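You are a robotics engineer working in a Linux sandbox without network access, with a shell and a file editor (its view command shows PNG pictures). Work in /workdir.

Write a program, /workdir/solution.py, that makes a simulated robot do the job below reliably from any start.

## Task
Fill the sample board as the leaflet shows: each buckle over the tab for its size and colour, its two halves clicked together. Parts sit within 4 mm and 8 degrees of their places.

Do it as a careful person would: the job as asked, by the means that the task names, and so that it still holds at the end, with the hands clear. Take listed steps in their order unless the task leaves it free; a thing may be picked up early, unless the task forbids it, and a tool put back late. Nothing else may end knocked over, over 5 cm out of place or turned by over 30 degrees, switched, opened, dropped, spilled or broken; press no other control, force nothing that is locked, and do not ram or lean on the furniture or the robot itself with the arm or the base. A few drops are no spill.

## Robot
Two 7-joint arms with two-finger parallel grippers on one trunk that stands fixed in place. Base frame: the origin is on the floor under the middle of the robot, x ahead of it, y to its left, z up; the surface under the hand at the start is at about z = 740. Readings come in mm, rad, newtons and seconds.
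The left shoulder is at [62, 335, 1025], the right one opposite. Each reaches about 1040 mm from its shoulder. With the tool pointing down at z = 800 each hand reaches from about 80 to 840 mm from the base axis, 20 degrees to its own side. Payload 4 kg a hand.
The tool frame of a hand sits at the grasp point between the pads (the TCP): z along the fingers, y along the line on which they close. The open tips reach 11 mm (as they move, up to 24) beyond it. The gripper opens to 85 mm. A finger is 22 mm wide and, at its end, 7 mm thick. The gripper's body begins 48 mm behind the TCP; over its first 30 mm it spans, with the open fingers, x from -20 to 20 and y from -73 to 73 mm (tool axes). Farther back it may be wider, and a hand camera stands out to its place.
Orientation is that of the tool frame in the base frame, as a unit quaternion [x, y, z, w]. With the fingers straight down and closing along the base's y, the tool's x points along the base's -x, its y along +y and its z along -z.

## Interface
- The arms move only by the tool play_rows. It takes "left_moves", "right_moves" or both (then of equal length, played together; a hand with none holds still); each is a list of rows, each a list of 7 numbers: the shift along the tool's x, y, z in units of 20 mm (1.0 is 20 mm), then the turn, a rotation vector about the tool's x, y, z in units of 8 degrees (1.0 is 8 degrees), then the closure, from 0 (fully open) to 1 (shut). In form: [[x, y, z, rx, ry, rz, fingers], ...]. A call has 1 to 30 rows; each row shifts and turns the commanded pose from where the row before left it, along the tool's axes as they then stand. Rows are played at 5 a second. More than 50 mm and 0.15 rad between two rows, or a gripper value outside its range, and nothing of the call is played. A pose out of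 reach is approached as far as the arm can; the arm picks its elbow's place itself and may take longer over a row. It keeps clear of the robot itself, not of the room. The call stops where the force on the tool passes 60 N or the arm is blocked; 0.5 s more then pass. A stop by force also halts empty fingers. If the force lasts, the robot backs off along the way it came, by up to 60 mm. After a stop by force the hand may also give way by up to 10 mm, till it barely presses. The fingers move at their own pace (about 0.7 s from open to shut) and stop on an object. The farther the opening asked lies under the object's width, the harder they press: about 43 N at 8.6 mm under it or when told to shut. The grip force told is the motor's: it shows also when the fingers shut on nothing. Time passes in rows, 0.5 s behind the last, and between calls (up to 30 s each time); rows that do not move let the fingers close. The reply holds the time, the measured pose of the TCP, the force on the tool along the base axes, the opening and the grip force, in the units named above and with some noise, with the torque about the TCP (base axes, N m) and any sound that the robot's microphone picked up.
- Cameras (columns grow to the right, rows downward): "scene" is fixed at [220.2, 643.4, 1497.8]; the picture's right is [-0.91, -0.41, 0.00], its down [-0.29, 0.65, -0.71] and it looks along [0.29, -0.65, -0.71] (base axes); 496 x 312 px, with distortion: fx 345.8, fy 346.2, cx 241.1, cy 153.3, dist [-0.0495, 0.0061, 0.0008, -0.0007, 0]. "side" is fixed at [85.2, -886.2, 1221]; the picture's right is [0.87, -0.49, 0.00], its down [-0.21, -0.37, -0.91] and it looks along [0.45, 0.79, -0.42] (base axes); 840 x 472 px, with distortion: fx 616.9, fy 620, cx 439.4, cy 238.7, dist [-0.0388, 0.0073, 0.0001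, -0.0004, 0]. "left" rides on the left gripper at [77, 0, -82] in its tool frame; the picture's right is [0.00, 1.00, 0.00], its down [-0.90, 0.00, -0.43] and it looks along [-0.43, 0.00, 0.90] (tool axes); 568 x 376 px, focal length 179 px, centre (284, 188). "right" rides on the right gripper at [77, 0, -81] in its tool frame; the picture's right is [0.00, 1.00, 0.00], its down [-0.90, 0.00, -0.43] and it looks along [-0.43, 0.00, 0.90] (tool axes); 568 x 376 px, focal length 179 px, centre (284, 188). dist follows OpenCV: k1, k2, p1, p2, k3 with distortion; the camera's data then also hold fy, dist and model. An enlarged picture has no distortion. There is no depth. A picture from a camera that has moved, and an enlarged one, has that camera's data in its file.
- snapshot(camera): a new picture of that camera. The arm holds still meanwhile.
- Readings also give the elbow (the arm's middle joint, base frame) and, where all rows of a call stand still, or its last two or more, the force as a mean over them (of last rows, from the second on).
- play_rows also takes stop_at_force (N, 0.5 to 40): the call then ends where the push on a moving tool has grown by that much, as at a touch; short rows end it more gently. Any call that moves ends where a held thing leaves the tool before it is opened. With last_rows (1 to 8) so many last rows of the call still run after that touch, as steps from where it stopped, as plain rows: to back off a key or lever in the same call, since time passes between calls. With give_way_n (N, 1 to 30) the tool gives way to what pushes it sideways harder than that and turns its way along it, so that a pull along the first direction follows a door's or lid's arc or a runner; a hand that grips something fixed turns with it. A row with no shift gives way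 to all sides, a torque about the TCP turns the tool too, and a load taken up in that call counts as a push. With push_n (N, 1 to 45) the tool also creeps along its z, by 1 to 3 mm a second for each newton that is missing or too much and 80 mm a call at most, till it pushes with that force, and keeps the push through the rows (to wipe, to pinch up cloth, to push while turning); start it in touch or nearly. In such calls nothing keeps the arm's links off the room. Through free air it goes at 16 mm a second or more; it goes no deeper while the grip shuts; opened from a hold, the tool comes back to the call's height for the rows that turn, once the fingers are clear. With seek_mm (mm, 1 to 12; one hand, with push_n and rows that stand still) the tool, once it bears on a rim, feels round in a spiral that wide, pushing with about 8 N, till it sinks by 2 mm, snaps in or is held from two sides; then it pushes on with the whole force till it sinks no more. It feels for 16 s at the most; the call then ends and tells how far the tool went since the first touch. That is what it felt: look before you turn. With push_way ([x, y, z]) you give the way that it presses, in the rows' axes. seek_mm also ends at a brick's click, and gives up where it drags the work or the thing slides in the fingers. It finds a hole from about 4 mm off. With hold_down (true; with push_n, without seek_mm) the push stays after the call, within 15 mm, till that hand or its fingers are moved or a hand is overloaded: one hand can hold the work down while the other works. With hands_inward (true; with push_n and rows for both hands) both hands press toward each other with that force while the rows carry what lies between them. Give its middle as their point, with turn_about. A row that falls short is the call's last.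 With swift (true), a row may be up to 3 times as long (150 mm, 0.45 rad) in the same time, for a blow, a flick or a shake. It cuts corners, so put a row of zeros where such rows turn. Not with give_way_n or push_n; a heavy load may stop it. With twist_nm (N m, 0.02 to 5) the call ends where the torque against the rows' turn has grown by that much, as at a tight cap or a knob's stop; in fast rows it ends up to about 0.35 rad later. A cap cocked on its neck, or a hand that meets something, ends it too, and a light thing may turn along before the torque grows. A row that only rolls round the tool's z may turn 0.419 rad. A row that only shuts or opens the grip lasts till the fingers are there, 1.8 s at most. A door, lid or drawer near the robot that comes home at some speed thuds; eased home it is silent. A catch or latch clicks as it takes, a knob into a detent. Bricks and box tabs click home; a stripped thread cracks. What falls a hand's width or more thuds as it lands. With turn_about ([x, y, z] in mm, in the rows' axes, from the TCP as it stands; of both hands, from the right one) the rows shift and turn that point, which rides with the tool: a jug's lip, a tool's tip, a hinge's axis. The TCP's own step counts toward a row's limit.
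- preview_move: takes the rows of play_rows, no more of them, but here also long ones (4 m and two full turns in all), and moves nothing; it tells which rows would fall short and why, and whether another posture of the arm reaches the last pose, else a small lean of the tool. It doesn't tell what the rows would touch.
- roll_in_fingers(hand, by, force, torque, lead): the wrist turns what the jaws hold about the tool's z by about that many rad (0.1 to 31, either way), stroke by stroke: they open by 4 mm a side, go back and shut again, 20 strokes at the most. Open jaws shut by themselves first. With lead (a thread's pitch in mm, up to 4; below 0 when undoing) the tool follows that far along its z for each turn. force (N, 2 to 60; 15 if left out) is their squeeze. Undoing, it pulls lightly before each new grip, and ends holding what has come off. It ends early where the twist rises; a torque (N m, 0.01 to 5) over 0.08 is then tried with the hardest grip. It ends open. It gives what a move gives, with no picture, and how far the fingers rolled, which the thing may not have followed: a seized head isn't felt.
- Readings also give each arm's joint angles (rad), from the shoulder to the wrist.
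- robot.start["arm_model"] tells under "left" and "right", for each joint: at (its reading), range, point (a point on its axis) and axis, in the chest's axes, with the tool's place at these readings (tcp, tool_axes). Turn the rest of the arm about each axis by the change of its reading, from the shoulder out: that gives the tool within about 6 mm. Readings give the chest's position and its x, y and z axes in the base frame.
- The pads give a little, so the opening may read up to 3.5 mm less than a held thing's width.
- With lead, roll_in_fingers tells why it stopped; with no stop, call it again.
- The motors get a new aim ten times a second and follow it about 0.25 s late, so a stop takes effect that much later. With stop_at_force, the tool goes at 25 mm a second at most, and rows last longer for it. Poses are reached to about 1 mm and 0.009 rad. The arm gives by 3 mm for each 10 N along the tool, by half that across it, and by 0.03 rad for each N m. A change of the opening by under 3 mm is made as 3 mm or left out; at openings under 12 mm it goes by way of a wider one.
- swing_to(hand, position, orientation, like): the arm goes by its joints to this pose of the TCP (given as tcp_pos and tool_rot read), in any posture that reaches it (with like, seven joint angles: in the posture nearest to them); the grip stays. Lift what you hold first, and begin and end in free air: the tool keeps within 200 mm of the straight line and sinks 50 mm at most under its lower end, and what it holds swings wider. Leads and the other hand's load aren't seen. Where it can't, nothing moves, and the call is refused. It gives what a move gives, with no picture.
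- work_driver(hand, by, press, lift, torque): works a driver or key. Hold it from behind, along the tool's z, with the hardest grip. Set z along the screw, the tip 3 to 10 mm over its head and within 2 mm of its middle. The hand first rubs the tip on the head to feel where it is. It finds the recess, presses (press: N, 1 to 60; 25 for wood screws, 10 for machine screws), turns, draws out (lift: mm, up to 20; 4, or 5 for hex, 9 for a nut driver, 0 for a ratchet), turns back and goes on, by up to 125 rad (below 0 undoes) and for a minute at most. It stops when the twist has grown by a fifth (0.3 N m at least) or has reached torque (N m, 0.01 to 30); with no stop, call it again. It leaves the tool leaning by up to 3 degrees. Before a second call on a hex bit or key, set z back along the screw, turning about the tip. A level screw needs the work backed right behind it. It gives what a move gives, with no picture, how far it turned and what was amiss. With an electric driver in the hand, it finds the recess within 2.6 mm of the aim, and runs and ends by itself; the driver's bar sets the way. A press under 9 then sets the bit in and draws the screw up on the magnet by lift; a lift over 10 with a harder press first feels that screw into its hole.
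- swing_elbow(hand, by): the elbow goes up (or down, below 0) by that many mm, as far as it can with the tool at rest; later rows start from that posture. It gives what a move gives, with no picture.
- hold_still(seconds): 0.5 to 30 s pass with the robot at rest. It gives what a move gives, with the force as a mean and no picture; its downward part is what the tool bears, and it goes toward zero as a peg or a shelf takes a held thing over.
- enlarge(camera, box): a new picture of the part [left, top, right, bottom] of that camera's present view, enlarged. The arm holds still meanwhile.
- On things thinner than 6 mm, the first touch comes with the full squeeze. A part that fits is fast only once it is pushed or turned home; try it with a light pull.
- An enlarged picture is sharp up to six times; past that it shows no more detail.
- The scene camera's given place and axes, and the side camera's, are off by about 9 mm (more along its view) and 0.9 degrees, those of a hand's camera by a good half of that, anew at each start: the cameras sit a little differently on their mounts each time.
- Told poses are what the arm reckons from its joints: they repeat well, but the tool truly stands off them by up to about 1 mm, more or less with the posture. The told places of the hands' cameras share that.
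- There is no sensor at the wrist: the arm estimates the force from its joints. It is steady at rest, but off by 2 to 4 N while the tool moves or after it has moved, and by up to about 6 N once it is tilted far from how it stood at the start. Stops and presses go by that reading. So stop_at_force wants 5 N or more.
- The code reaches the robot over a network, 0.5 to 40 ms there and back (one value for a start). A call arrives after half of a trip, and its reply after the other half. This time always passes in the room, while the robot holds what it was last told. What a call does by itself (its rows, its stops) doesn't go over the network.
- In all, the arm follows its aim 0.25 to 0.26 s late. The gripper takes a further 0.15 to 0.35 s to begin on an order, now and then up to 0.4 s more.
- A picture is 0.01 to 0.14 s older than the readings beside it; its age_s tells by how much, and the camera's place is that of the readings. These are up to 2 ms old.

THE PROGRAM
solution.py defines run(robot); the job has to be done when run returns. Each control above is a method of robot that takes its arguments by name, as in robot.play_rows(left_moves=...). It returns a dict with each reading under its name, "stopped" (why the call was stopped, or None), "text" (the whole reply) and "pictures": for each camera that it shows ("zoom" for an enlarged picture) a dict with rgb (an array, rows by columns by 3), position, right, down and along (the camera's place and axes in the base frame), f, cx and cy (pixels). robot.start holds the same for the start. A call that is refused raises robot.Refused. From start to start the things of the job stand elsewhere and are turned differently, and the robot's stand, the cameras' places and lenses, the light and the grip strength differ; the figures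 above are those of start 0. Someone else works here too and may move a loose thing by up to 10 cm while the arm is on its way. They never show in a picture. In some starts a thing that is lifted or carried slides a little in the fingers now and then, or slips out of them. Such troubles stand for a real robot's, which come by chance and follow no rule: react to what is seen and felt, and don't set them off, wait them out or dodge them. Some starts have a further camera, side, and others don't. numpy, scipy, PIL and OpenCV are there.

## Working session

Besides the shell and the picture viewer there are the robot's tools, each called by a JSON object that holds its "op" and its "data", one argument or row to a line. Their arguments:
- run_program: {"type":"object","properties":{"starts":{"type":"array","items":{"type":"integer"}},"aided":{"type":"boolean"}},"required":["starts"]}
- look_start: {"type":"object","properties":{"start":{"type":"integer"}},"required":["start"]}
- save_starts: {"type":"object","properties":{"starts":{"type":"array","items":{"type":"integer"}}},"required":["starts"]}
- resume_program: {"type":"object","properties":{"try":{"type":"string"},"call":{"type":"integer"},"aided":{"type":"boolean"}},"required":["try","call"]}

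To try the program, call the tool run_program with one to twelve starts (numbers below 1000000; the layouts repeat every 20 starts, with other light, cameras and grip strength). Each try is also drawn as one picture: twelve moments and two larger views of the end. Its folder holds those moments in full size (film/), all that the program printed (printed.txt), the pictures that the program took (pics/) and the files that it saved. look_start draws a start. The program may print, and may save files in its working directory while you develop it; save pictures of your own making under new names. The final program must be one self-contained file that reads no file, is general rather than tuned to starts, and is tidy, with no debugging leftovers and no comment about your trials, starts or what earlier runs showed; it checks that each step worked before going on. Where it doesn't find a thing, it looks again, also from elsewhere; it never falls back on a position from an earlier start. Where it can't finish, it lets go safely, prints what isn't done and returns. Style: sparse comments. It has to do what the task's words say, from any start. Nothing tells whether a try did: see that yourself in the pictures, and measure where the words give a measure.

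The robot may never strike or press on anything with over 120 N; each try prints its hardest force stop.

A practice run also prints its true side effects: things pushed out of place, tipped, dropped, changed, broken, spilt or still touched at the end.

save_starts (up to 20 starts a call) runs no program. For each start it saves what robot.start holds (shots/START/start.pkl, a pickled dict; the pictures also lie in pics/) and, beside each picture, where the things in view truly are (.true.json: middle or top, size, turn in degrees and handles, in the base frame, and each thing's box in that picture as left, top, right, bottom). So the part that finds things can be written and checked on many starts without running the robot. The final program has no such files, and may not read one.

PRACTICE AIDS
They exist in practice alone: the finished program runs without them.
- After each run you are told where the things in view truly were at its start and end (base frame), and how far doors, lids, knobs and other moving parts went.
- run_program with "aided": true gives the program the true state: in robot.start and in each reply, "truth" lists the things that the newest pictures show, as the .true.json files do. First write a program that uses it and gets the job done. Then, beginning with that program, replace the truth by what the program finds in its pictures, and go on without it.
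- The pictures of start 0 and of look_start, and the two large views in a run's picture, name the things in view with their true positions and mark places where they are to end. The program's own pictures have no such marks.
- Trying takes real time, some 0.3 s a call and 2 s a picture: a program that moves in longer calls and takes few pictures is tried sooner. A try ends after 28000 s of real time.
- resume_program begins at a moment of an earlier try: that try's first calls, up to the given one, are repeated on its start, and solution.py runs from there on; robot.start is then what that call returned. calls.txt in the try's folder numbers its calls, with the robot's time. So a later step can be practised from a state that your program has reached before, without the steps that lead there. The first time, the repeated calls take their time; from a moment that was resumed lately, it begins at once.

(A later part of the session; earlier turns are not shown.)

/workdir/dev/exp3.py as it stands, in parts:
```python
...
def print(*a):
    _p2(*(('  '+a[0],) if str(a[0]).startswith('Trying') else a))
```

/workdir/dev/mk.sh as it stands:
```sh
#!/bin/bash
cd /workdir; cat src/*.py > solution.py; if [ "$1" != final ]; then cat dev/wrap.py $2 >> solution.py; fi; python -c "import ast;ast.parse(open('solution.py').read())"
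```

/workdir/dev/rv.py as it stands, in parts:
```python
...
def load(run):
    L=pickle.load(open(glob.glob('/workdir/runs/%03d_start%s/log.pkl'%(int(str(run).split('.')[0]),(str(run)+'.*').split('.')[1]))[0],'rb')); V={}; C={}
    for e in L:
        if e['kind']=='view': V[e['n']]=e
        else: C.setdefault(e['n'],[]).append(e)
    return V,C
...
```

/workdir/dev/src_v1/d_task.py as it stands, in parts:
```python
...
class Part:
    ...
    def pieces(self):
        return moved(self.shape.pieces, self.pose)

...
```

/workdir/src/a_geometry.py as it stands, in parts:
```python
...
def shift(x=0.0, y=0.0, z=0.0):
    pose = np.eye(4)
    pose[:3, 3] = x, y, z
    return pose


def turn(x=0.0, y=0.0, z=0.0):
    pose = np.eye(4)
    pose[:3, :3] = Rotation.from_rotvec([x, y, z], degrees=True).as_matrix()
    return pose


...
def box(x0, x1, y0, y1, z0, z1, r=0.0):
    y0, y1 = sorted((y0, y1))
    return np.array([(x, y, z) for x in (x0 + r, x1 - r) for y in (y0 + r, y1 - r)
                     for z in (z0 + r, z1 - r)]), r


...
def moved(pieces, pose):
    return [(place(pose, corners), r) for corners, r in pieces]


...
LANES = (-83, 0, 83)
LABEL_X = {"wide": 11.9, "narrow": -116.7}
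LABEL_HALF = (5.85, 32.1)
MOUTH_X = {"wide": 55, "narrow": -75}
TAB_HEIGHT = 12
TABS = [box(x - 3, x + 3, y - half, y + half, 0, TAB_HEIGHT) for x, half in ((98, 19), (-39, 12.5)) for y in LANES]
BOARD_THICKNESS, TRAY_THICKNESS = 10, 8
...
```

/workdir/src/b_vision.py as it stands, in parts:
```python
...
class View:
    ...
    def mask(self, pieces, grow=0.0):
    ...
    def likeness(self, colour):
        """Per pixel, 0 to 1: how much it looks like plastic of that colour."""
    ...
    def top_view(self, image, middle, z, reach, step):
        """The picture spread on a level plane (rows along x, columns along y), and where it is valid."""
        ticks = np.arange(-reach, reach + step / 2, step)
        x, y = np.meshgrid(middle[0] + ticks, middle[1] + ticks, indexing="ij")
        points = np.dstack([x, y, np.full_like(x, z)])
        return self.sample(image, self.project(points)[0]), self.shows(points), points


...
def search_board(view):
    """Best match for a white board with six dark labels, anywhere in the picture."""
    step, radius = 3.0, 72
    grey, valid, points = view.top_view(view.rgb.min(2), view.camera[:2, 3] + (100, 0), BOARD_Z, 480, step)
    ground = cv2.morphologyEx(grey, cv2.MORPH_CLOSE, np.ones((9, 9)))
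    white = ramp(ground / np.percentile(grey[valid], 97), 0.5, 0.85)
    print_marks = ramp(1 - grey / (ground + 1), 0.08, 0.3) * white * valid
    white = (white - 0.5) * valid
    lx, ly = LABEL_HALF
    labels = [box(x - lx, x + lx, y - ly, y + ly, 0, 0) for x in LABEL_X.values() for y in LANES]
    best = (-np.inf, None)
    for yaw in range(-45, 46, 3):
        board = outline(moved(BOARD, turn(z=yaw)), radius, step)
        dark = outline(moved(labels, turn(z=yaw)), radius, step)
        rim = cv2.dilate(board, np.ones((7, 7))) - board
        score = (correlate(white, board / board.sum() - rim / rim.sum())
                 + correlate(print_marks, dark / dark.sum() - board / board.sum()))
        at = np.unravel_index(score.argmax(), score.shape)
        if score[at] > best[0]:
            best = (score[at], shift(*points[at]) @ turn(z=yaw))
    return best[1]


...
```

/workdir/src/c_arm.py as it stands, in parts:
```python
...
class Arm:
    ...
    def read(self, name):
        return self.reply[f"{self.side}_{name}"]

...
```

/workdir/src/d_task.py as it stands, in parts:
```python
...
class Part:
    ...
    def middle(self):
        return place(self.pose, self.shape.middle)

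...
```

```bash
cd /workdir; sed -n 1,420p src/d_task.py
```

```text
# Parts and grips

class Grip(namedtuple("Grip", "x sideways span room")):
    """Where the fingers take a part, along its length; room is the gap beside each open finger."""

    @property
    def opening(self):
        return self.span + 2 * self.room

    def hand(self, arm, lean, clear):
        """The hand's pose in the part's axes, with the fingertips that far above the ground."""
        clear += 11 * abs(np.sin(np.radians(lean)))
        yaw = 0 if self.sideways else 90 * arm.outward
        return shift(self.x, 0, clear) @ turn(z=yaw) @ turn(y=-lean) @ shift(z=tip_reach(self.span))

    def fingers(self):
        finger = [box(-12.5, 12.5, self.span / 2, self.opening / 2 + 8.5, 0, 0)]
        return moved(finger + moved(finger, MIRROR), shift(self.x) @ turn(z=0 if self.sideways else 90))

    def leeway(self, slide, swivel):
        """How a held part can move between the pads, in its own axes."""
        return (slide, 1.5, slide, 1, swivel, 1.5) if self.sideways else (1.5, slide, slide, swivel, 1.5, 3)


class Part:
    """A body, a clip, or a body that has become a buckle by taking its clip."""

    def __init__(self, size, colour, kind, lane, body=None):
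        self.size, self.colour, self.kind, self.body = size, colour, kind, body
        self.seat = shift(MOUTH_X[size], lane)
        self.lay_by = self.seat @ shift(-self.shape.front - 13 if body else -57)
        self.pose = None
        self.lost, self.done = True, False
        self.tries = 0
        self.blocked = []

    def __str__(self):
        return f"{self.size} {self.colour} {self.kind}"

    @property
    def name(self):
        return self.size, self.kind

    @property
    def shape(self):
        return SHAPES[self.name]

    @property
    def middle(self):
        return place(self.pose, self.shape.middle)

    def grips(self):
        """The usual grip, the same with less room, and those for tight spots."""
        back, front, width = self.shape.back, self.shape.front, self.shape.width
        usual, *others = (-14, -22, -6, -31, 2) if self.kind == "clip" else (front - 11, front - 1, 5, -2)
        grips = [Grip(usual, True, width, 8)] + [Grip(x, True, width, 3) for x in (usual, *others)]
        if self.name == ("wide", "clip"):
            front -= 5
        if self.kind != "buckle":
            grips.insert(4, Grip((back + front) / 2, False, front - back, 3))
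        return grips

    def note(self, pose):
        if self.pose is not None and not near(self.pose, pose, 5, 6):
            self.blocked = []
        self.pose, self.lost = pose, False

    def bounds(self, margin):
        s = self.shape
        half = s.width / 2 + margin
        return place(self.pose, box(s.back - margin, s.front + margin, -half, half, 0, s.height)[0])


def gap_before(clip):
    """How far the clip still has to go into its body; None unless it lies in line with it."""
    x, y, z, *angles = to_vector(inv(clip.body.pose) @ clip.pose)
    in_line = -clip.shape.front - 22 < x < 2 and abs(y) < 6 and abs(z) < 2.5 and np.linalg.norm(angles) < 9
    return -x if in_line else None


# The bench: where things are

BOARD_VIEWS = ((0, 0, 12), (0, 0, -18), (45, -22, 0), (90, 0, 0), (160, 0, 8), (60, 18, 0))
TRAY_SPOTS = ((-20, 280), (-20, -280))
OTHER_SPOTS = ((0, 0), *((x, y) for y in (160, -160, 390, -390) for x in (-120, 70)))


class Bench:
    def __init__(self, robot):
        self.arms = [Arm(robot, "right"), Arm(robot, "left")]
        self.active = self.arms[0]
        self.board = self.home = None
        self.parts = []

    def use(self, arm):
        for other in self.arms:
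            if other is not arm and not near(other.rest, other.pose, 20, 20):
                other.move(other.rest)
        self.active = arm
        if self.board is not None:
            self.board = level(self.board, arm.board_z)

    def arms_for(self, point):
        return sorted(self.arms, key=lambda arm: np.linalg.norm(arm.shoulder - point) - 60 * (arm is self.active))

    def find_board(self, arm):
        spots = [(x, y * arm.outward, z) for x, y, z in ((450, 60, 1010), (450, -60, 940), (560, 130, 940))]
        for spot in spots if self.board is None else [self.board[:3, 3] + (0, 0, 170), *spots]:
            arm.move(arm.within_reach(shift(*spot)))
            seen = detect_board(arm.look(), self.board)
            if seen:
                return level(seen.pose, seen.pose[2, 3])
        raise Setback("the sample board was not found")

    def calibrate(self, arm):
        """Looks at the board from several sides to learn how the camera sits on the hand."""
        self.use(arm)
        board = self.find_board(arm)
        views, fits = [], []
        for yaw, roll, pitch in BOARD_VIEWS:
            hand = turn(z=yaw * arm.outward) @ turn(roll * arm.outward, pitch)
            aim = place(hand @ CAMERA_IN_HAND, (0, -45, 235))
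            arm.move(arm.within_reach(shift(*board[:2, 3] - aim[:2], BOARD_Z + max(-aim[2], 130)) @ hand))
            view = arm.look()
            if seen := detect_board(view, board):
                views.append(view)
                fits.append(seen)
        if len(views) >= 3:
            mount, board, scatter = calibrate(views, fits)
            if scatter < 0.8:
                for view in views:
                    view.camera = view.told @ mount
                arm.mount, arm.white, arm.board_z = mount, board_white(views, board), board[2, 3]
                arm.clarity = np.median([seen.support for seen in fits])
                self.board = board
                return views
        raise Setback(f"the {arm.side} camera could not be calibrated")

    def prepare(self):
        """Calibrates both cameras and lists the parts in the order in which they are fitted."""
        for arm in self.arms:
            if abs(arm.read("joint angles")[6] - EASY_POSTURE[6]) > 2:
                with suppress(Setback):
                    arm.swing(arm.rest)
        waiting = list(self.arms)
        for arm in self.arms * 3:
            if arm in waiting:
                with suppress(Setback):
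                    views = self.calibrate(arm)
                    waiting.remove(arm)
        if self.board is None:
            raise Setback("the sample board was not found")
        self.home = self.board
        for size in SIZES:
            lanes = list(zip(label_colours(views, self.board, size), LANES))
            bodies = [Part(size, colour, "body", lane) for colour, lane in lanes]
            self.parts += bodies + [Part(size, colour, "clip", lane, body) for body, (colour, lane) in zip(bodies, lanes)]

    def on_board(self, point):
        return all(abs(place(inv(self.board), point)[:2]) < BOARD_HALF)

    def before_leaflet(self, pose):
        x, y = (inv(self.home) @ pose)[:2, 3]
        return -270 < x < 165 and abs(y) < 540

    def known(self, but=None):
        return [part for part in self.parts if part is not but and not part.lost]

    def neighbours(self, part, point):
        return pieces_of(other for other in self.known(part) if np.linalg.norm(other.middle - point) < 110)

    def seated(self, body):
        return not body.lost and near(self.board @ body.seat, body.pose, 3.5, 5)

    def note_board(self, pose):
        board = level(pose, self.board[2, 3])
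        for part in self.parts:
            if part.pose is not None and self.on_board(part.middle):
                part.pose = board @ inv(self.board) @ part.pose
        self.board = board

    def locate(self, view, part, guess, tilted=True):
        """The best fit of a part near the guess: flat on the board, a tray or the table, or else askew."""
        shape, middle = part.shape, place(guess, part.shape.middle)
        behind = self.neighbours(part, middle)
        table = self.board[2, 3] - BOARD_THICKNESS
        ray = middle - view.camera[:3, 3]

        def lying(z):
            spot = middle + ray * (z + shape.height / 2 - middle[2]) / ray[2]
            return shift(*spot) @ turn(z=heading(guess))

        def attempt(start, leeway, slack):
            return fit_part(view, shape, part.colour, start @ shift(*-shape.middle), leeway, slack, behind)

        best = None
        for ground in [BOARD_THICKNESS] if self.on_board(middle) else [TRAY_THICKNESS, 0]:
            seen = attempt(lying(table + ground), (6, 6, 0.7, 0.3, 0.3, 8), 4)
            best = seen if best is None or seen.support > best.support + 0.05 else best
            if best.support > 0.78:
                return best
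        if tilted:
            starts = [guess @ shift(*shape.middle)]
            starts += [lying(table + 13) @ turn(x, y) for x, y in ((0, 15), (0, -15), (15, 0), (-15, 0))]
            fits = [attempt(start, (6, 6, 8, 12, 12, 8), 6) for start in starts]
            fits = [seen for seen in fits if corners_of(moved(shape.pieces, seen.pose))[:, 2].min() > table - 3]
            best = max([best] + [seen for seen in fits if seen.support > best.support + 0.1], key=SUPPORT)
        return best

    def recognise(self, view, part, guess):
        """Tells whether the part lies near the guess, and notes its pose if so."""
        seen = self.locate(view, part, guess)
        part.lost = True
        if seen.support > 0.65:
            part.note(seen.pose)
        return not part.lost

    def pick_out(self, view, colour, spot, reach):
        """Looks for lost parts of a colour among the patches that no known part explains."""
        lost = {part.name: part for part in self.parts if part.lost and part.colour == colour}
        guesses = search_parts(view, colour, lost, spot, reach, pieces_of(self.known())) if lost else []
        for tilted in (False, True):
            for name, guess in guesses:
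                part = lost[name]
                taken = any(np.linalg.norm(other.middle - place(guess, part.shape.middle)) < 20
                            for other in self.known())
                if part.lost and not taken and self.before_leaflet(guess):
                    seen = self.locate(view, part, guess, tilted)
                    if seen.support > (0.7 if tilted else 0.62):
                        part.note(seen.pose)

    def survey(self, spot, reach=150):
        """Looks down on a spot and notes the loose parts that lie around it."""
        arm = self.arms_for(spot)[0]
        self.use(arm)
        arm.move(arm.within_reach(shift(spot[0] + 25, spot[1], spot[2] + 165)), opening=OPEN)
        view = arm.look(spot + box(-reach, reach, -reach, reach, 0, 0)[0])
        for part in self.known():
            if not part.done and view.shows(part.bounds(3)).all():
                self.recognise(view, part, part.pose)
        for colour in COLOURS:
            self.pick_out(view, colour, spot, reach)

    def search(self, part):
        """Looks for a part where it was last, then on the trays, then all round."""
        trays = TRAY_SPOTS[::-1] if part.body else TRAY_SPOTS
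        own, *others = (place(self.home, (*spot, 0)) for spot in trays + OTHER_SPOTS)
        likely = [own] if part.pose is None else [np.r_[part.middle[:2], own[2]], own]
        if part.pose is not None and self.on_board(part.middle):
            self.note_board(self.find_board(self.active))
        for spot in likely + [spot + (80, 40, 0) for spot in likely] + others:
            self.survey(spot)
            if not part.lost:
                return
        part.tries += TRIES // 2
        raise Setback(f"the {part} was not found")

    def free_grips(self, part):
        """The part's grips: first those that leave the fingers clear of other things and have not failed."""
        obstacles = moved(TABS, self.board) + self.neighbours(part, part.middle)
        if part.pose[2, 3] < self.board[2, 3] - 5:
            obstacles += moved(BOARD, self.board)
        return sorted(part.grips(), key=lambda grip: part.blocked.count(grip)
                      + 1.5 * overlap(moved(grip.fingers(), part.pose), obstacles))


# The job

HOVER, CARRY = 42, 45
LEANS = (0, 4, -4, 8, -8, 12, -12, 16, 20, 24)
CLOSE_GAP = 2.4
TRIES = 12


class Job(Bench):
    def plan(self, part, choices):
        """The first of the choices (grip, fingertip clearance, spot on the board) that an arm can reach."""
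        for grip, clear, spot in choices:
            for lean in LEANS:
                for arm in self.arms_for(part.middle):
                    hand = grip.hand(arm, lean, clear)
                    poses = (part.pose @ hand, self.board @ spot @ hand)
                    if all(arm.reaches(raised(pose, up)) for pose in poses for up in (0, CARRY)):
                        return arm, grip, hand, spot
        raise Setback(f"the {part} is out of reach")

    def approach(self, part, choose, others=()):
        """Brings a hand over the part and has a close look at it and the others."""
        for _ in range(4):
            if part.lost:
                self.search(part)
            arm, grip, hand, spot = self.plan(part, choose())
            self.use(arm)
            expected = part.pose
            arm.move(raised(expected @ hand, HOVER), opening=grip.opening)
            view = arm.look(np.vstack([each.bounds(15) for each in (part, *others)]))
            if self.recognise(view, part, expected) and near(expected, part.pose, 6, 6):
                for other in others:
                    if not self.recognise(view, other, other.pose):
                        raise Setback(f"the {other} is not where it was")
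                return arm, grip, hand, spot
        raise Setback(f"the {part} could not be made out")

    def reach_down(self, arm, goal, height):
        """Lowers the open fingers past a thing of that height; tells whether they got there."""
        arm.align(raised(goal, height + 3))
        if arm.feel(goal, 3):
            short = arm.pose[2, 3] - goal[2, 3]
            arm.move(raised(arm.pose, 2 if short < 3 else 10), 5)
            return short < 3
        return True

    def see_held(self, arm, part, grip, held):
        """The part's pose in the hand as the camera shows it; None if it is not near the expected one."""
        part.pose = arm.pose @ held
        view = arm.look(part.bounds(14))
        behind = self.neighbours(part, part.middle) if part.middle[2] < self.board[2, 3] + 20 else ()
        best = fit_part(view, part.shape, part.colour, view.hand @ held, grip.leeway(2, 2), 4, behind)
        for swivel in (0, 15, -15):
            if best.support < 0.85:
                about = turn(y=swivel) if grip.sideways else turn(x=swivel)
                start = view.hand @ held @ shift(grip.x) @ about @ shift(-grip.x)
                seen = fit_part(view, part.shape, part.colour, start, grip.leeway(8, 12), 9, behind)
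                best = seen if seen.support > best.support + 0.05 else best
        if best.support < 0.7:
            return None
        held = inv(view.hand) @ best.pose
        if grip.sideways:
            arm.centre_on(held @ shift(grip.x))
        return held

    def take(self, arm, part, grip, hand):
        """Grips a part where it lies; gives its pose in the hand."""
        part.blocked.append(grip)
        part.lost = True
        if not self.reach_down(arm, part.pose @ hand, part.shape.height - 2):
            raise Setback(f"a finger met something beside the {part}")
        arm.grip(grip.span - 10)
        expected = inv(arm.pose) @ part.pose
        held = self.see_held(arm, part, grip, expected) if arm.holds(grip.span) else None
        if held is None or not near(expected, held, 7, 12):
            raise Setback(f"the {part} was not gripped as meant")
        part.blocked = []
        return held

    def let_go(self, arm, opening):
        arm.grip(opening)
        arm.move(raised(arm.pose, HOVER), 12)

    def carry(self, arm, part, grip, held, spot):
        """Takes the held part to over a spot on the board; gives the board's pose as seen from there."""
        for enough in (0.88, 0.65, 0.65):
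            arm.move(raised(self.board @ spot @ inv(held), CARRY), 25)
            if not arm.holds(grip.span):
                raise Setback(f"the {part} slipped out")
            clutter = moved(part.shape.pieces, arm.pose @ held) + moved(TABS, self.board) + pieces_of(self.known())
            seen = fit_board(arm.look(), self.board, (5, 5, 1, 0.4, 0.4, 2), clutter, (8, 5, 3, 2, 2))
            if seen.support > enough * arm.clarity and seen.count > 50:
                self.note_board(seen.pose)
                return seen.pose
            self.note_board(self.find_board(arm))
        raise Setback("the sample board could not be made out")

    def onto_tab(self, arm, body, grip, taken):
        """Lowers the held body over its tab; tells whether it got down to the board."""
        held = taken
        for nudge in (0, 0, 1.5, -1.5):
            board = self.carry(arm, body, grip, held, body.seat)
            held = self.see_held(arm, body, grip, held)
            if held is None or not near(taken, held, 9, 8):
                return False
            goal = board @ body.seat @ shift(nudge) @ inv(held)
            if not arm.reaches(goal, 8):
                return False
            arm.align(raised(goal, TAB_HEIGHT + 3))
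            arm.feel(raised(goal, -1.5))
            if arm.pose[2, 3] - goal[2, 3] < 3:
                return True
            arm.move(raised(arm.pose, 10), 5)
        return False

    def into_lay_by(self, arm, part, grip, taken):
        """Sets the held part down on the free strip of its lane, allowing for a slide in the fingers."""
        goal = self.carry(arm, part, grip, taken, part.lay_by) @ part.lay_by @ inv(taken)
        held = self.see_held(arm, part, grip, taken)
        if held is not None:
            slide = place(goal @ held, part.shape.middle) - place(goal @ taken, part.shape.middle)
            goal = shift(*-slide[:2]) @ goal
            arm.align(raised(goal, CARRY))
        arm.feel(raised(goal, -1.5), 2.5)

    def bring(self, part):
        """Puts a body over its tab; a clip, or a body that is badly held, goes to its lay-by."""
        def choose():
            usual = part.grips()[:2] if part.kind != "clip" else []
            return [(grip, 2.5, part.seat if grip in usual else part.lay_by) for grip in self.free_grips(part)]

        arm, grip, hand, spot = self.approach(part, choose)
        if part.kind != "clip" and self.seated(part):
            return
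        held = self.take(arm, part, grip, hand)
        origin = arm.pose
        try:
            arm.move(raised(origin, CARRY), 10)
            if spot is part.lay_by or not self.onto_tab(arm, part, grip, held):
                spot = part.lay_by
                self.into_lay_by(arm, part, grip, held)
        except Setback:
            if arm.holds(grip.span):
                arm.move(raised(arm.pose, max(0, origin[2, 3] + CARRY - arm.pose[2, 3])), 10)
                arm.move(raised(origin, CARRY), 25)
                arm.feel(origin, 2.5)
            part.pose = arm.pose @ held
            raise
        part.note(self.board @ spot)
        self.let_go(arm, grip.opening)
        if spot is part.seat:
            self.recognise(arm.look(part.bounds(15)), part, part.pose)

    def slide_in(self, clip, body):
```

```bash
cd /workdir; sed -n '421,900p' src/d_task.py
```

```text
        """Slides the clip along the board into the body until its barbs meet resistance."""
        arm, grip, hand, _ = self.approach(clip, lambda: [(clip.grips()[0], 2.5, clip.seat)], [body])
        if gap_before(clip) is None or not self.seated(body):
            return
        begun = gap_before(clip) < 10
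        held = self.take(arm, clip, grip, hand)
        z = self.board[2, 3]
        clip.note(level(arm.pose @ held, z))
        hand = raised(inv(clip.pose) @ arm.pose, 0.3)
        entry = clip.shape.front + 3
        for gap in (entry - 13, -1 if begun else 0.2):
            expected = body.pose
            view = arm.look(np.vstack([clip.bounds(8), body.bounds(8)]))
            if not self.recognise(view, body, expected) or not near(expected, body.pose, 4, 5):
                raise Setback(f"the {clip} did not enter its body")
            mouth = level(body.pose, z)
            now = -(inv(mouth) @ clip.pose)[0, 3]
            if now > gap:
                arm.align(mouth @ shift(-min(now, entry)) @ hand)
                arm.feel(mouth @ shift(-gap) @ hand)
                clip.pose = level(arm.pose @ inv(hand), z)
        self.let_go(arm, grip.opening)

    def pinch(self, clip, body):
        """Presses the halves together from both ends; tells whether they are closed."""
        length = body.shape.front - clip.shape.back
        grip = Grip(body.shape.front - length / 2, False, length, (OPEN - length) / 2)
        arm, _, hand, _ = self.approach(body, lambda: [(grip, 5.5, body.seat)], [clip])
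        gap = gap_before(clip)
        if gap is None or gap > CLOSE_GAP or not self.seated(body):
            return False
        mouth = level(body.pose, self.board[2, 3])
        if not any(self.reach_down(arm, mouth @ shift(nudge - gap / 2) @ hand, body.shape.height - 8)
                   for nudge in (0, 1, -1, 2, -2)):
            raise Setback(f"the fingers did not get past the {body}")
        arm.sounds.clear()
        for squeeze in (6, 12):
            arm.grip(length - squeeze)
            if clicked := any("snap" in sound for sound in arm.sounds):
                break
        self.let_go(arm, OPEN)
        view = arm.look(np.vstack([clip.bounds(12), body.bounds(12)]))
        if not (self.recognise(view, body, body.pose) and self.recognise(view, clip, clip.pose)):
            raise Setback(f"the {clip} could not be made out")
        gap = gap_before(clip)
        return gap is not None and gap < (1.2 if clicked else 0.6)

    def advance(self, part):
        """Takes the next step with a part."""
        body = part.body
        if body is None:
            self.bring(part)
            part.done = self.seated(part)
        elif body.lost:
            self.search(body)
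        elif not self.seated(body):
            body.done = False
            self.note_board(self.find_board(self.active))
        elif part.lost or gap_before(part) is None:
            self.bring(part)
        elif gap_before(part) > CLOSE_GAP:
            self.slide_in(part, body)
        elif self.pinch(part, body):
            self.parts.remove(part)
            body.kind = "buckle"

    def withdraw(self):
        """Lets go and takes the hand up from the bench."""
        arm = self.active
        with suppress(Setback):
            self.let_go(arm, arm.read("opening") + 8)

    def inspect(self):
        """Checks every finished part once more from above the board."""
        arm = self.arms_for(self.board[:3, 3])[0]
        self.use(arm)
        self.note_board(self.find_board(arm))
        for size in SIZES:
            row = [part for part in self.parts if part.size == size and part.done]
            view = arm.look(np.vstack([part.bounds(8) for part in row])) if row else None
            for part in row:
                part.done = self.recognise(view, part, part.pose) and self.seated(part)

    def next_part(self):
        waiting = (part for part in self.parts if not part.done and part.tries < TRIES)
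        return next((part for part in waiting if part.body is None or part.body.done), None)

    def attempt(self, step, *arguments):
        try:
            step(*arguments)
        except (Setback, ValueError, cv2.error) as setback:
            print(f"Trying again: {setback}")
            self.withdraw()

    def work(self):
        self.prepare()
        for _ in range(3):
            while part := self.next_part():
                part.tries += 1
                self.attempt(self.advance, part)
            self.attempt(self.inspect)
            if all(part.done for part in self.parts):
                return
            for part in self.parts:
                part.tries = 0
        while part := self.next_part():
            part.tries += TRIES // 2
            self.attempt(self.advance, part)

    def finish(self):
        for arm in self.arms:
            with suppress(Setback):
                arm.move(arm.rest, opening=OPEN)
        undone = [str(part) for part in self.parts if not part.done] if self.parts else ["all buckles"]
        print("Not done: " + ", ".join(undone) if undone else "All six buckles are on their tabs and closed.")


def run(robot):
    job = Job(robot)
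    try:
        job.work()
    except Setback as setback:
        print(f"Stopped: {setback}")
    finally:
        job.finish()
```

```bash
cd /workdir; dev/mk.sh final; cp solution.py dev/final_v2.py; mkdir -p dev/src_v2; cp src/*.py dev/src_v2/; cat dev/wrap.py dev/exp3.py dev/rv.py; ls runs | tail -5; ls runs/* -d | wc -l; python - <<'E'
import json,glob
for s in (0,3,7):
    f=glob.glob(f'shots/{s}/pics/*scene*.true.json')[0]
    d=json.load(open(f))
    t=d if isinstance(d,list) else d.get('things',d)
    for x in t:
        if 'tray' in str(x.get('name')) or 'board' in str(x.get('name')) or 'leaflet' in str(x.get('name')): print(s,x)
E
```

```text
# ---- development wrapper
import pickle as _pk, time as _time, traceback as _tb, zlib as _z
np.set_printoptions(precision=2,suppress=True,linewidth=200)
_OUT=open('trace.txt','w'); _print=print
def print(*a):
    _print(*a,file=_OUT,flush=True)
    t=' '.join(map(str,a))
    if not t.startswith((' ','>>')): _print(t[-600:])
_LOG=[]; _S={'n':0,'t':0,'truth':{}}
def _v(p): return None if p is None else ' '.join('%.1f'%x for x in to_vector(p))
_view_init=View.__init__
def _vi(self,picture,mount,opening,white=CREAM):
    _view_init(self,picture,mount,opening,white); _S['n']+=1; self.n=_S['n']
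    pic={k:v for k,v in picture.items() if k!='rgb'}; pic['png']=cv2.imencode('.png',np.asarray(picture['rgb']))[1]
    _LOG.append(dict(kind='view',n=self.n,pic=pic,mount=mount.copy(),opening=opening,white=white,truth=_S.get('last')))
View.__init__=_vi
def _logged(name,show):
    f=globals()[name]
    def g(view,*a,**k):
        r=f(view,*a,**k); _LOG.append(dict(kind=name,n=view.n,a=tuple([k for k,s in SHAPES.items() if s is x][0] if isinstance(x,Shape) else list(x) if isinstance(x,dict) else x for x in a),k=k,r=tuple(r) if name.startswith('fit') and 0 else (r.pose,r.support,r.count) if name.startswith('fit') else r)); print('    #%d'%view.n,name,show(a,r)); return r
    globals()[name]=g
_logged('fit_board',lambda a,r:'%s | d %s | s %.2f n %d'%(_v(r.pose),_v(inv(a[0])@r.pose),r.support,r.count))
_logged('fit_part',lambda a,r:'%s %s | d %s | s %.2f n %d'%(a[1],_v(r.pose),_v(inv(a[2])@r.pose),r.support,r.count))
_logged('search_parts',lambda a,r:a[0]+' '+' ; '.join('%s %s (%d %d %d)'%(*n,*p[:2,3],heading(p)) for n,p in r))
_cal=calibrate
def calibrate(v,f):
    r=_cal(v,f); print('  CAL mount',_v(r[0]),'board',_v(r[1]),'scatter %.2f'%r[2],len(v)); return r
def _trace(cls,name,show):
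    f=getattr(cls,name)
    def g(self,*a,**k):
        if show is None: print('>>',name,*[str(x) for x in a if isinstance(x,Part)],'t=%.0f'%_S['t'],'call',_S.get('calls'))
        r=f(self,*a,**k)
        if show: print('   ',self.side[0],name,show(self,a,r))
        return r
    setattr(cls,name,g)
for _n in 'calibrate survey search bring slide_in pinch withdraw inspect find_board into_lay_by'.split():
    if hasattr(Job,_n): _trace(Job,_n,None)
_trace(Arm,'feel',lambda s,a,r:'%s off %s F %s'%(r,_v(inv(a[0])@s.pose),s.read('wrist_force')))
_trace(Arm,'align',lambda s,a,r:'off %s'%_v(inv(a[0])@s.pose))
_trace(Arm,'grip',lambda s,a,r:'%.0f -> %s N %s z %.1f F %s'%(a[0],s.read('opening'),s.read('grip_force'),s.pose[2,3],s.read('wrist_force')))
_trace(Arm,'swing',lambda s,a,r:'%s %s'%(_v(s.pose),s.read('joint angles')))
_plan=Job.plan
def _pl(self,part,ch):
    r=_plan(self,part,ch); print('    plan',r[0].side,tuple(r[1]),'tilt %.0f'%tilt(r[2]),'seat' if r[3] is part.seat else 'layby'); return r
Job.plan=_pl
_trace(Arm,'centre_on',lambda s,a,r:_v(a[0]))
_look=Arm.look
def _lk(self,*a,**k):
    v=_look(self,*a,**k); _LOG[-1].update(side=self.side,tcp=self.pose); return v
Arm.look=_lk
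class _R:
    def __init__(s,r): s.r=r; s.start=r.start; s.Refused=r.Refused
    def __getattr__(s,n):
        def g(**k):
            _S['calls']=_S.get('calls',0)+1
            r=getattr(s.r,n)(**k); _S['t']=r.get('time_s',_S['t'])
            if r.get('truth') is not None and r.get('pictures'): _S['last']=r['truth']
            if r.get('heard'): print('    HEARD',r['heard'])
            if r.get('stopped') and 'as was asked' not in r['stopped']: print('    STOPPED',r['stopped'])
            if 'out of reach' in r.get('text',''): print('    REACH',r['text'][:200].replace('\n',' '))
            return r
        return g
_run=run
def run(robot):
    t=_time.time()
    try: _run(_R(robot))
    except Exception: print(_tb.format_exc())
    print('END sim %.0f real %.0f pictures %d calls %s'%(_S['t'],_time.time()-t,_S['n'],_S.get('calls')))
    _pk.dump(_LOG,open('log.pkl','wb'))
_rng=np.random.default_rng(int(_time.time()*1000)%100000); _drops={}
_carry=Job.carry
def _c(self,arm,part,grip,held,spot):
    if _drops.get(str(part),0)<2 and arm.holds(grip.span):
        _drops[str(part)]=_drops.get(str(part),0)+1
        goal=raised(self.board@spot@inv(held),CARRY); a=arm.pose; t=_rng.uniform(.25,1)
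        mid=a.copy(); mid[:3,3]=a[:3,3]*(1-t)+goal[:3,3]*t
        arm.move(mid@turn(y=_rng.uniform(-12,0)),25); arm.grip(grip.span+8); arm.grip(grip.span-10)
        r=arm.robot.snapshot(camera='scene')
        tr=[t for t in r.get('truth',[]) if t['name']==f'{part.size} {part.colour} buckle {part.kind}']
        print('  DROP',part,[(np.round(place(inv(self.board),t['centre'])).tolist(),t['yaw'],t.get('tilt'),t['foot_top_z']) for t in tr])
        raise Setback('dropped')
    return _carry(self,arm,part,grip,held,spot)
Job.carry=_c
_p2=print
def print(*a):
    _p2(*(('  '+a[0],) if str(a[0]).startswith('Trying') else a))
exec(open('/workdir/dev/dv.py').read())
def load(run):
    L=pickle.load(open(glob.glob('/workdir/runs/%03d_start%s/log.pkl'%(int(str(run).split('.')[0]),(str(run)+'.*').split('.')[1]))[0],'rb')); V={}; C={}
    for e in L:
        if e['kind']=='view': V[e['n']]=e
        else: C.setdefault(e['n'],[]).append(e)
    return V,C
def mkview(e):
    p=dict(e['pic']); p['rgb']=cv2.imdecode(p['png'],1); return View(p,e['mount'],e['opening'],e['white'])
def replay(v,cs):
    return [globals()[c['kind']](v,*((SHAPES[c['a'][0]],)+c['a'][1:] if c['kind']=='fit_part' else c['a']),**c['k']) for c in cs if c['kind'].startswith('fit')]
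if __name__=='__main__' and sys.argv[0].endswith('rv.py'):
    ims=[]
    for a in sys.argv[1:]:
        if ':' in a: run,a=a.split(':'); V,C=load(run)
        col=a.lstrip('0123456789'); n=int(a[:len(a)-len(col)]); v=mkview(V[n])
        if col in COLOURS: ims.append(cv2.putText(np.dstack([v.likeness(col)*255]*3).astype(np.uint8),a,(4,18),0,.55,(255,255,0),2))
        else: ims.append(draw(v,[] if col else replay(v,[c for c in C.get(n,[]) if c['kind']!='fit_part' or c['a'][3][4]<5]),1,text=f'{run}:{a}'))
    sheet(ims,'/workdir/dev/a.png',min(3,len(ims)))
013_start116
014_start11
014_start17
014_start18
014_start9
29
0 {'name': 'buckle sample board', 'centre': [465.0, -80.0, 751.0], 'size': [260.0, 290.0, 22.0], 'yaw': -90.0, 'tilt': 0, 'foot_top_z': [740.0, 762.0], 'box': [204, 117, 321, 197]}
0 {'name': 'buckle body board', 'centre': [445.0, 217.0, 744.0], 'size': [250.0, 210.0, 8.0], 'yaw': -94.0, 'tilt': 0, 'foot_top_z': [740.0, 748.0], 'box': [169, 181, 287, 291]}
0 {'name': 'buckle clip board', 'centre': [452.0, -363.0, 744.0], 'size': [250.0, 210.0, 8.0], 'yaw': -94.0, 'tilt': 0, 'foot_top_z': [740.0, 748.0], 'box': [256, 78, 334, 130]}
3 {'name': 'buckle clip board', 'centre': [433.0, -211.0, 744.0], 'size': [250.0, 210.0, 8.0], 'yaw': -87.0, 'tilt': 0, 'foot_top_z': [740.0, 748.0], 'box': [148, 164, 256, 262]}
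3 {'name': 'buckle sample board', 'centre': [465.0, 70.0, 751.0], 'size': [260.0, 290.0, 22.0], 'yaw': -90.0, 'tilt': 0, 'foot_top_z': [740.0, 762.0], 'box': [240, 126, 348, 234]}
3 {'name': 'buckle body board', 'centre': [445.0, 368.0, 744.0], 'size': [250.0, 210.0, 8.0], 'yaw': -94.0, 'tilt': 0, 'foot_top_z': [740.0, 748.0], 'box': [307, 99, 402, 170]}
3 {'name': 'leaflet', 'centre': [788.0, 99.0, 873.0], 'size': [420.0, 193.0, 265.0], 'yaw': -73.0, 'tilt': 0, 'foot_top_z': [740.0, 1005.0], 'box': [287, 173, 462, 319]}
7 {'name': 'buckle body board', 'centre': [456.0, 300.0, 744.0], 'size': [250.0, 210.0, 8.0], 'yaw': -89.0, 'tilt': 0, 'foot_top_z': [740.0, 748.0], 'box': [115, 113, 221, 177]}
7 {'name': 'buckle clip board', 'centre': [464.0, -264.0, 744.0], 'size': [250.0, 210.0, 8.0], 'yaw': -93.0, 'tilt': 0, 'foot_top_z': [740.0, 748.0], 'box': [281, 175, 395, 277]}
7 {'name': 'buckle sample board', 'centre': [465.0, 20.0, 751.0], 'size': [260.0, 290.0, 22.0], 'yaw': -90.0, 'tilt': 0, 'foot_top_z': [740.0, 762.0], 'box': [177, 132, 313, 233]}
```

```bash
cd /workdir; for s in 9 11 17 18; do echo == $s; grep -n "DROP\|Trying" runs/014_start$s/trace.txt | awk '{ $1=""; print}' | grep -v "dropped" | uniq -c | cut -c1-150 | tail -22; done; python dev/rv.py 14.9:69x 14.17:169x 14.18:146x 14.11:145x 14.11:19x 14.11:220x
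```

```text
== 9
      1  DROP wide black body [([52.0, 217.0, 17.0], -92.0, 62, [748.0, 786.0])]
      1  Trying again: the wide black body was not gripped as meant
      1  DROP wide black body [([-10.0, 145.0, 7.0], -73.0, 89, [748.0, 766.0])]
      1  DROP wide teal clip [([21.0, -138.0, 4.0], -90.0, 90, [740.0, 770.0])]
     11  Trying again: a finger met something beside the wide teal clip
      1  DROP wide red clip [([15.0, -6.0, 6.0], -90.0, 90, [750.0, 765.0])]
      1  DROP wide red clip [([20.0, -4.0, 7.0], -86.0, 90, [750.0, 765.0])]
      1  DROP wide black clip [([-52.0, -251.0, 9.0], -90.0, 82, [744.0, 777.0])]
      1  DROP wide black clip [([-3.0, -5.0, 12.0], -87.0, 100, [750.0, 776.0])]
      1  DROP narrow teal body [([-30.0, 11.0, 15.0], -91.0, 64, [750.0, 781.0])]
      1  DROP narrow teal body [([-43.0, -23.0, 13.0], -81.0, 90, [750.0, 777.0])]
      1  DROP narrow red body [([-11.0, 111.0, 6.0], -92.0, 90, [750.0, 762.0])]
      1  DROP narrow red body [([-25.0, 71.0, 14.0], -87.0, 69, [750.0, 778.0])]
      1  DROP narrow black body [([-59.0, 188.0, 4.0], -93.0, 90, [748.0, 760.0])]
      1  DROP narrow black body [([-58.0, 77.0, 13.0], -106.0, 105, [750.0, 777.0])]
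      1  DROP narrow teal clip [([-101.0, -114.0, 5.0], -90.0, 90, [750.0, 762.0])]
      1  DROP narrow teal clip [([-105.0, -108.0, 5.0], -90.0, 90, [750.0, 762.0])]
      1  DROP narrow red clip [([-110.0, -17.0, 5.0], -87.0, 90, [750.0, 762.0])]
      1  DROP narrow red clip [([-115.0, -3.0, 6.0], -85.0, 90, [750.0, 762.0])]
      1  DROP narrow black clip [([-114.0, 77.0, 5.0], -89.0, 90, [750.0, 762.0])]
      1  DROP narrow black clip [([-107.0, 78.0, 6.0], -85.0, 90, [750.0, 762.0])]
     26  Trying again: a finger met something beside the wide teal clip
== 11
      1  DROP narrow teal body [([-38.0, -39.0, 16.0], -114.0, 90, [750.0, 783.0])]
      2  Trying again: the narrow teal body was not found
      1  DROP narrow red body [([-52.0, -1.0, 6.0], -91.0, 90, [750.0, 762.0])]
      1  DROP narrow black body [([-51.0, 103.0, 12.0], -90.0, 90, [750.0, 775.0])]
      1  DROP narrow black body [([-109.0, 75.0, 6.0], -110.0, 90, [750.0, 762.0])]
      1  DROP narrow red clip [([-107.0, -117.0, 5.0], -87.0, 90, [750.0, 762.0])]
      1  Trying again: the narrow red clip was not gripped as meant
      1  DROP narrow red clip [([-111.0, -54.0, 5.0], -87.0, 90, [750.0, 762.0])]
      1  DROP narrow black clip [([-48.0, -147.0, 2.0], -89.0, 90, [744.0, 762.0])]
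      1  DROP narrow black clip [([-78.0, -40.0, 22.0], -92.0, 130, [750.0, 795.0])]
     10  Trying again: the narrow black clip could not be made out
      2  Trying again: the wide teal body was not found
      2  Trying again: the narrow teal body was not found
     12  Trying again: the narrow black clip could not be made out
      2  Trying again: the wide teal body was not found
      2  Trying again: the narrow teal body was not found
      1  Trying again: the narrow black clip was not gripped as meant
     11  Trying again: the narrow black clip could not be made out
      1  Trying again: the wide teal body was not found
      1  Trying again: the narrow teal body was not found
      1  Trying again: the narrow black clip was not gripped as meant
      1  Trying again: the narrow black clip could not be made out
== 17
      1  DROP wide teal clip [([23.0, -136.0, 6.0], -97.0, 87, [738.0, 773.0])]
      3  Trying again: a finger met something beside the wide teal clip
      1  DROP wide red clip [([12.0, -20.0, 7.0], -88.0, 90, [750.0, 765.0])]
      1  DROP wide red clip [([9.0, -13.0, 7.0], -87.0, 90, [750.0, 765.0])]
      1  DROP wide black clip [([-27.0, -138.0, 5.0], -94.0, 89, [739.0, 772.0])]
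      4  Trying again: a finger met something beside the wide black clip
      1  DROP wide black clip [([-4.0, -11.0, 11.0], -86.0, 81, [746.0, 777.0])]
      1  DROP narrow teal body [([-44.0, -35.0, 6.0], -91.0, 90, [750.0, 762.0])]
      1  DROP narrow teal body [([-78.0, -62.0, 6.0], -96.0, 90, [750.0, 762.0])]
      1  DROP narrow red body [([-39.0, 33.0, 6.0], -91.0, 90, [750.0, 762.0])]
      1  DROP narrow red body [([-81.0, 11.0, 6.0], -101.0, 90, [750.0, 762.0])]
      1  Trying again: stopped in row 5 (left hand): the held thing left the tool; the commanded pose is now the measured one
      1  DROP narrow black body [([-61.0, 169.0, 4.0], -91.0, 90, [748.0, 760.0])]
      1  DROP narrow black body [([-56.0, 146.0, 2.0], -90.0, 91, [740.0, 765.0])]
     10  Trying again: a finger met something beside the narrow black body
      1  DROP narrow teal clip [([-101.0, -126.0, 6.0], -88.0, 90, [750.0, 762.0])]
      1  Trying again: the narrow teal clip was not gripped as meant
      1  DROP narrow teal clip [([-108.0, -113.0, 6.0], -76.0, 90, [750.0, 762.0])]
      1  DROP narrow red clip [([-105.0, -43.0, 6.0], -88.0, 90, [750.0, 762.0])]
      1  DROP narrow red clip [([-111.0, -14.0, 6.0], -94.0, 90, [750.0, 762.0])]
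      1  Trying again: the narrow black body was not gripped as meant
     25  Trying again: a finger met something beside the narrow black body
== 18
      1  DROP wide red body [([29.0, 134.0, 7.0], -84.0, 88, [740.0, 773.0])]
      4  Trying again: a finger met something beside the wide red body
      1  DROP wide black body [([54.0, 173.0, 13.0], -83.0, 91, [745.0, 779.0])]
      1  DROP wide black body [([22.0, 128.0, 8.0], -91.0, 90, [750.0, 765.0])]
      1  DROP wide teal clip [([27.0, -215.0, 20.0], -90.0, 90, [763.0, 778.0])]
      1  DROP wide teal clip [([18.0, -140.0, 7.0], -90.0, 90, [748.0, 766.0])]
      1  Trying again: a finger met something beside the wide teal clip
      1  DROP wide red clip [([24.0, -56.0, 15.0], -89.0, 90, [750.0, 779.0])]
      1  DROP wide red clip [([13.0, -19.0, 7.0], -85.0, 90, [750.0, 765.0])]
      1  DROP wide black clip [([-29.0, -152.0, 7.0], -89.0, 90, [748.0, 765.0])]
      1  DROP wide black clip [([9.0, 63.0, 7.0], -90.0, 90, [750.0, 765.0])]
      1  DROP narrow teal body [([-34.0, -2.0, 18.0], -89.0, 60, [750.0, 783.0])]
      1  DROP narrow teal body [([-57.0, -34.0, 7.0], -116.0, 90, [750.0, 762.0])]
      1  DROP narrow red body [([-0.0, 147.0, 7.0], 86.0, 90, [740.0, 773.0])]
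      2  Trying again: the narrow red body was not found
      1  DROP narrow black body [([-60.0, 92.0, 14.0], -75.0, 105, [750.0, 776.0])]
      1  DROP narrow black body [([-80.0, 89.0, 7.0], -73.0, 90, [750.0, 762.0])]
      1  DROP narrow teal clip [([-105.0, -107.0, 6.0], -88.0, 90, [750.0, 762.0])]
      1  DROP narrow teal clip [([-113.0, -89.0, 6.0], -90.0, 90, [750.0, 762.0])]
      1  DROP narrow black clip [([-61.0, -58.0, 14.0], -88.0, 89, [750.0, 779.0])]
      1  DROP narrow black clip [([-78.0, -16.0, 6.0], -89.0, 90, [750.0, 762.0])]
      5  Trying again: the narrow red body was not found
```

View /workdir/dev/a.png

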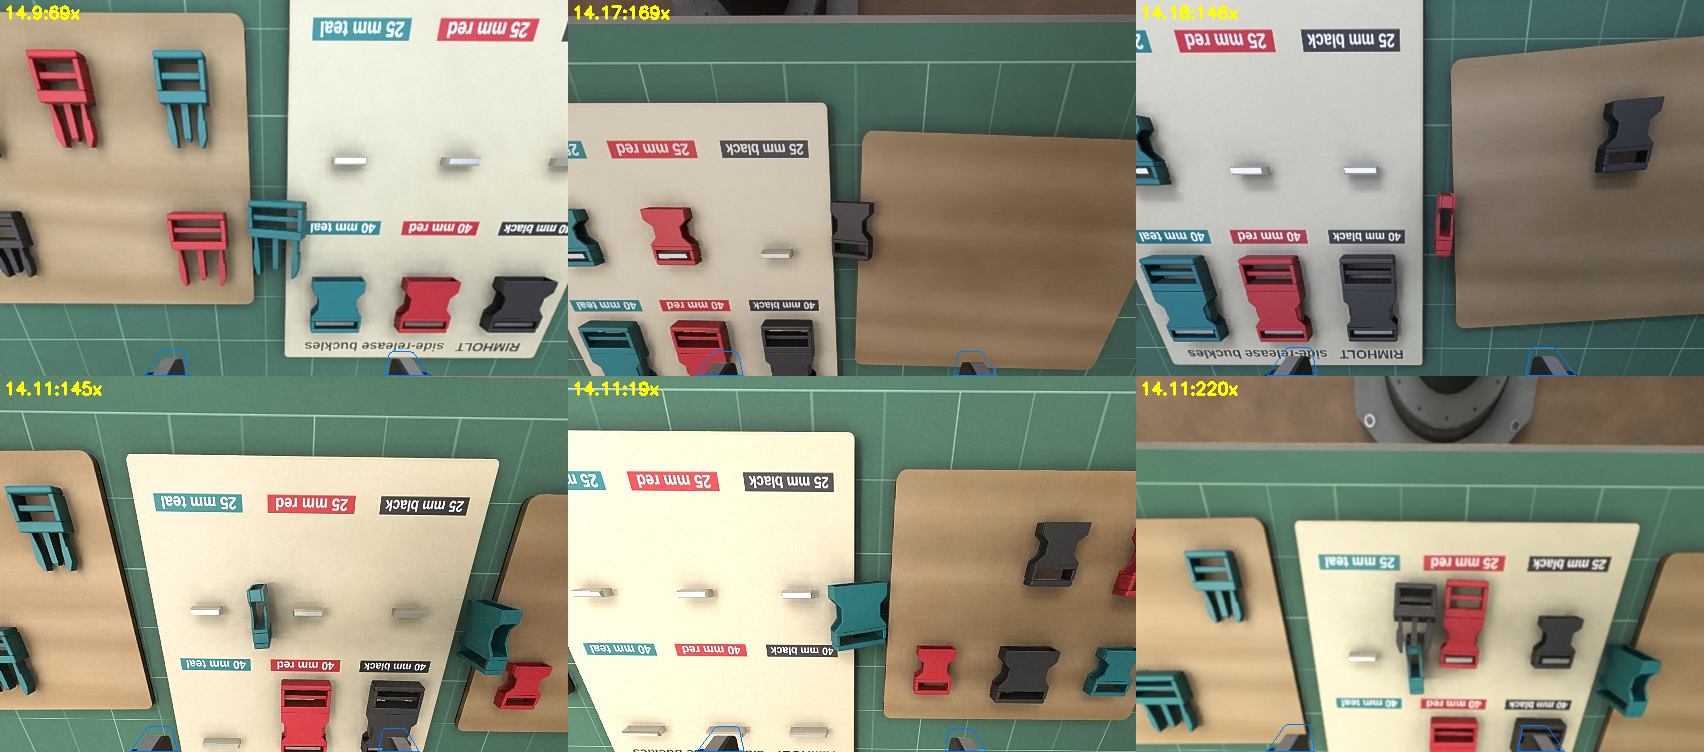

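```bash
cd /workdir; python - <<'E'
import re
def sub(f,a,b,n=1):
    s=open(f).read(); assert s.count(a)==n,(a,s.count(a)); open(f,'w').write(s.replace(a,b))
g='src/a_geometry.py'; v='src/b_vision.py'; t='src/d_task.py'
sub(g,'''LABEL_HALF = (5.85, 32.1)
''','''LABEL_HALF = (5.85, 32.1)
LABELS = [box(x - LABEL_HALF[0], x + LABEL_HALF[0], y - LABEL_HALF[1], y + LABEL_HALF[1], 0, 0)
          for x in LABEL_X.values() for y in LANES]
''')
sub(v,'''    lx, ly = LABEL_HALF
    labels = [box(x - lx, x + lx, y - ly, y + ly, 0, 0) for x in LABEL_X.values() for y in LANES]
''','')
sub(v,'moved(labels, turn(z=yaw))','moved(LABELS, turn(z=yaw))')
s=open(v).read().rstrip('\n')
s+='''


Patch = namedtuple("Patch", "area pose length width")


def find_patches(view, colour, middle, reach, known):
    """Part-sized patches of that colour, whatever their shape, apart from the known pieces."""
    like = view.likeness(colour) * (1 - view.mask(known, 3))
    like, valid, points = view.top_view(like, middle, middle[2] + 10, reach, 1.0)
    solid = cv2.morphologyEx(np.uint8(like * valid > 0.7), cv2.MORPH_OPEN, np.ones((3, 3)))
    count, regions = cv2.connectedComponents(cv2.morphologyEx(solid, cv2.MORPH_CLOSE, np.ones((15, 15))))
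    patches = []
    for region in range(1, count):
        spots = np.float32(points[(regions == region) & (solid > 0)][:, :2])
        if 250 < len(spots) < 4000:
            centre, (a, b), angle = cv2.minAreaRect(spots)
            pose = shift(*centre, middle[2]) @ turn(z=angle if a > b else angle + 90)
            if max(a, b) < 100:
                patches.append(Patch(len(spots), pose, max(a, b), min(a, b)))
    return patches


'''
open(v,'w').write(s)
E
tail -c 200 src/c_arm.py | cat -A | tail -3; head -3 src/c_arm.py; dev/mk.sh final; cat dev/dv.py | head -40
```

```text
        return View(picture, self.mount, self.read("opening"), self.white)$
$
$
# Arms

class Setback(Exception):
import sys,pickle,json,glob,time,os
_src=''.join(open(f).read() for f in sorted(glob.glob('/workdir/src/*.py')))
exec(compile(_src,'core','exec'))
np.set_printoptions(precision=2,suppress=True,linewidth=170)
def draw(view,fits=(),k=2,hidden=True,text=''):
    im=cv2.resize(np.clip(view.rgb,0,255).astype(np.uint8),None,fx=k,fy=k,interpolation=cv2.INTER_CUBIC)
    if hidden:
        cs,_=cv2.findContours(cv2.resize(view.hidden,None,fx=k,fy=k),cv2.RETR_LIST,cv2.CHAIN_APPROX_NONE); cv2.drawContours(im,cs,-1,(0,120,255),1)
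    for f in fits:
        if f is None or f.found is None: continue
        p=view.project(place(f.pose,f.edges.points))[0]+f.edges.pads[:,None]*f.edges.normals
        for q,ok in zip(p,f.found): cv2.circle(im,tuple(np.round((q+.5)*k-.5).astype(int).tolist()),1,(0,255,0) if ok else (255,0,255),-1)
    cv2.putText(im,text,(4,18),0,.55,(255,255,0),2)
    return im
def sheet(ims,name,cols=3):
    ims=list(ims)
    while len(ims)%cols: ims.append(ims[0]*0)
    cv2.imwrite(name,np.vstack([np.hstack(ims[i:i+cols]) for i in range(0,len(ims),cols)])[...,::-1])
def truth(s):
    th={}
    for f in glob.glob(f'/workdir/shots/{s}/pics/*.true.json'):
        for t in json.load(open(f))['things']: th[t['name']]=t
    return th
def true_pose(t):
    w=t['name'].split()
    if w[-1]=='board': return shift(t['centre'][0],t['centre'][1],750)@turn(z=t['yaw']+90)
    s=SHAPES[w[0],w[-1]]
    return shift(t['centre'][0],t['centre'][1],t['foot_top_z'][0])@turn(z=t['yaw']+90)@shift(-(s.back+s.front)/2)
```

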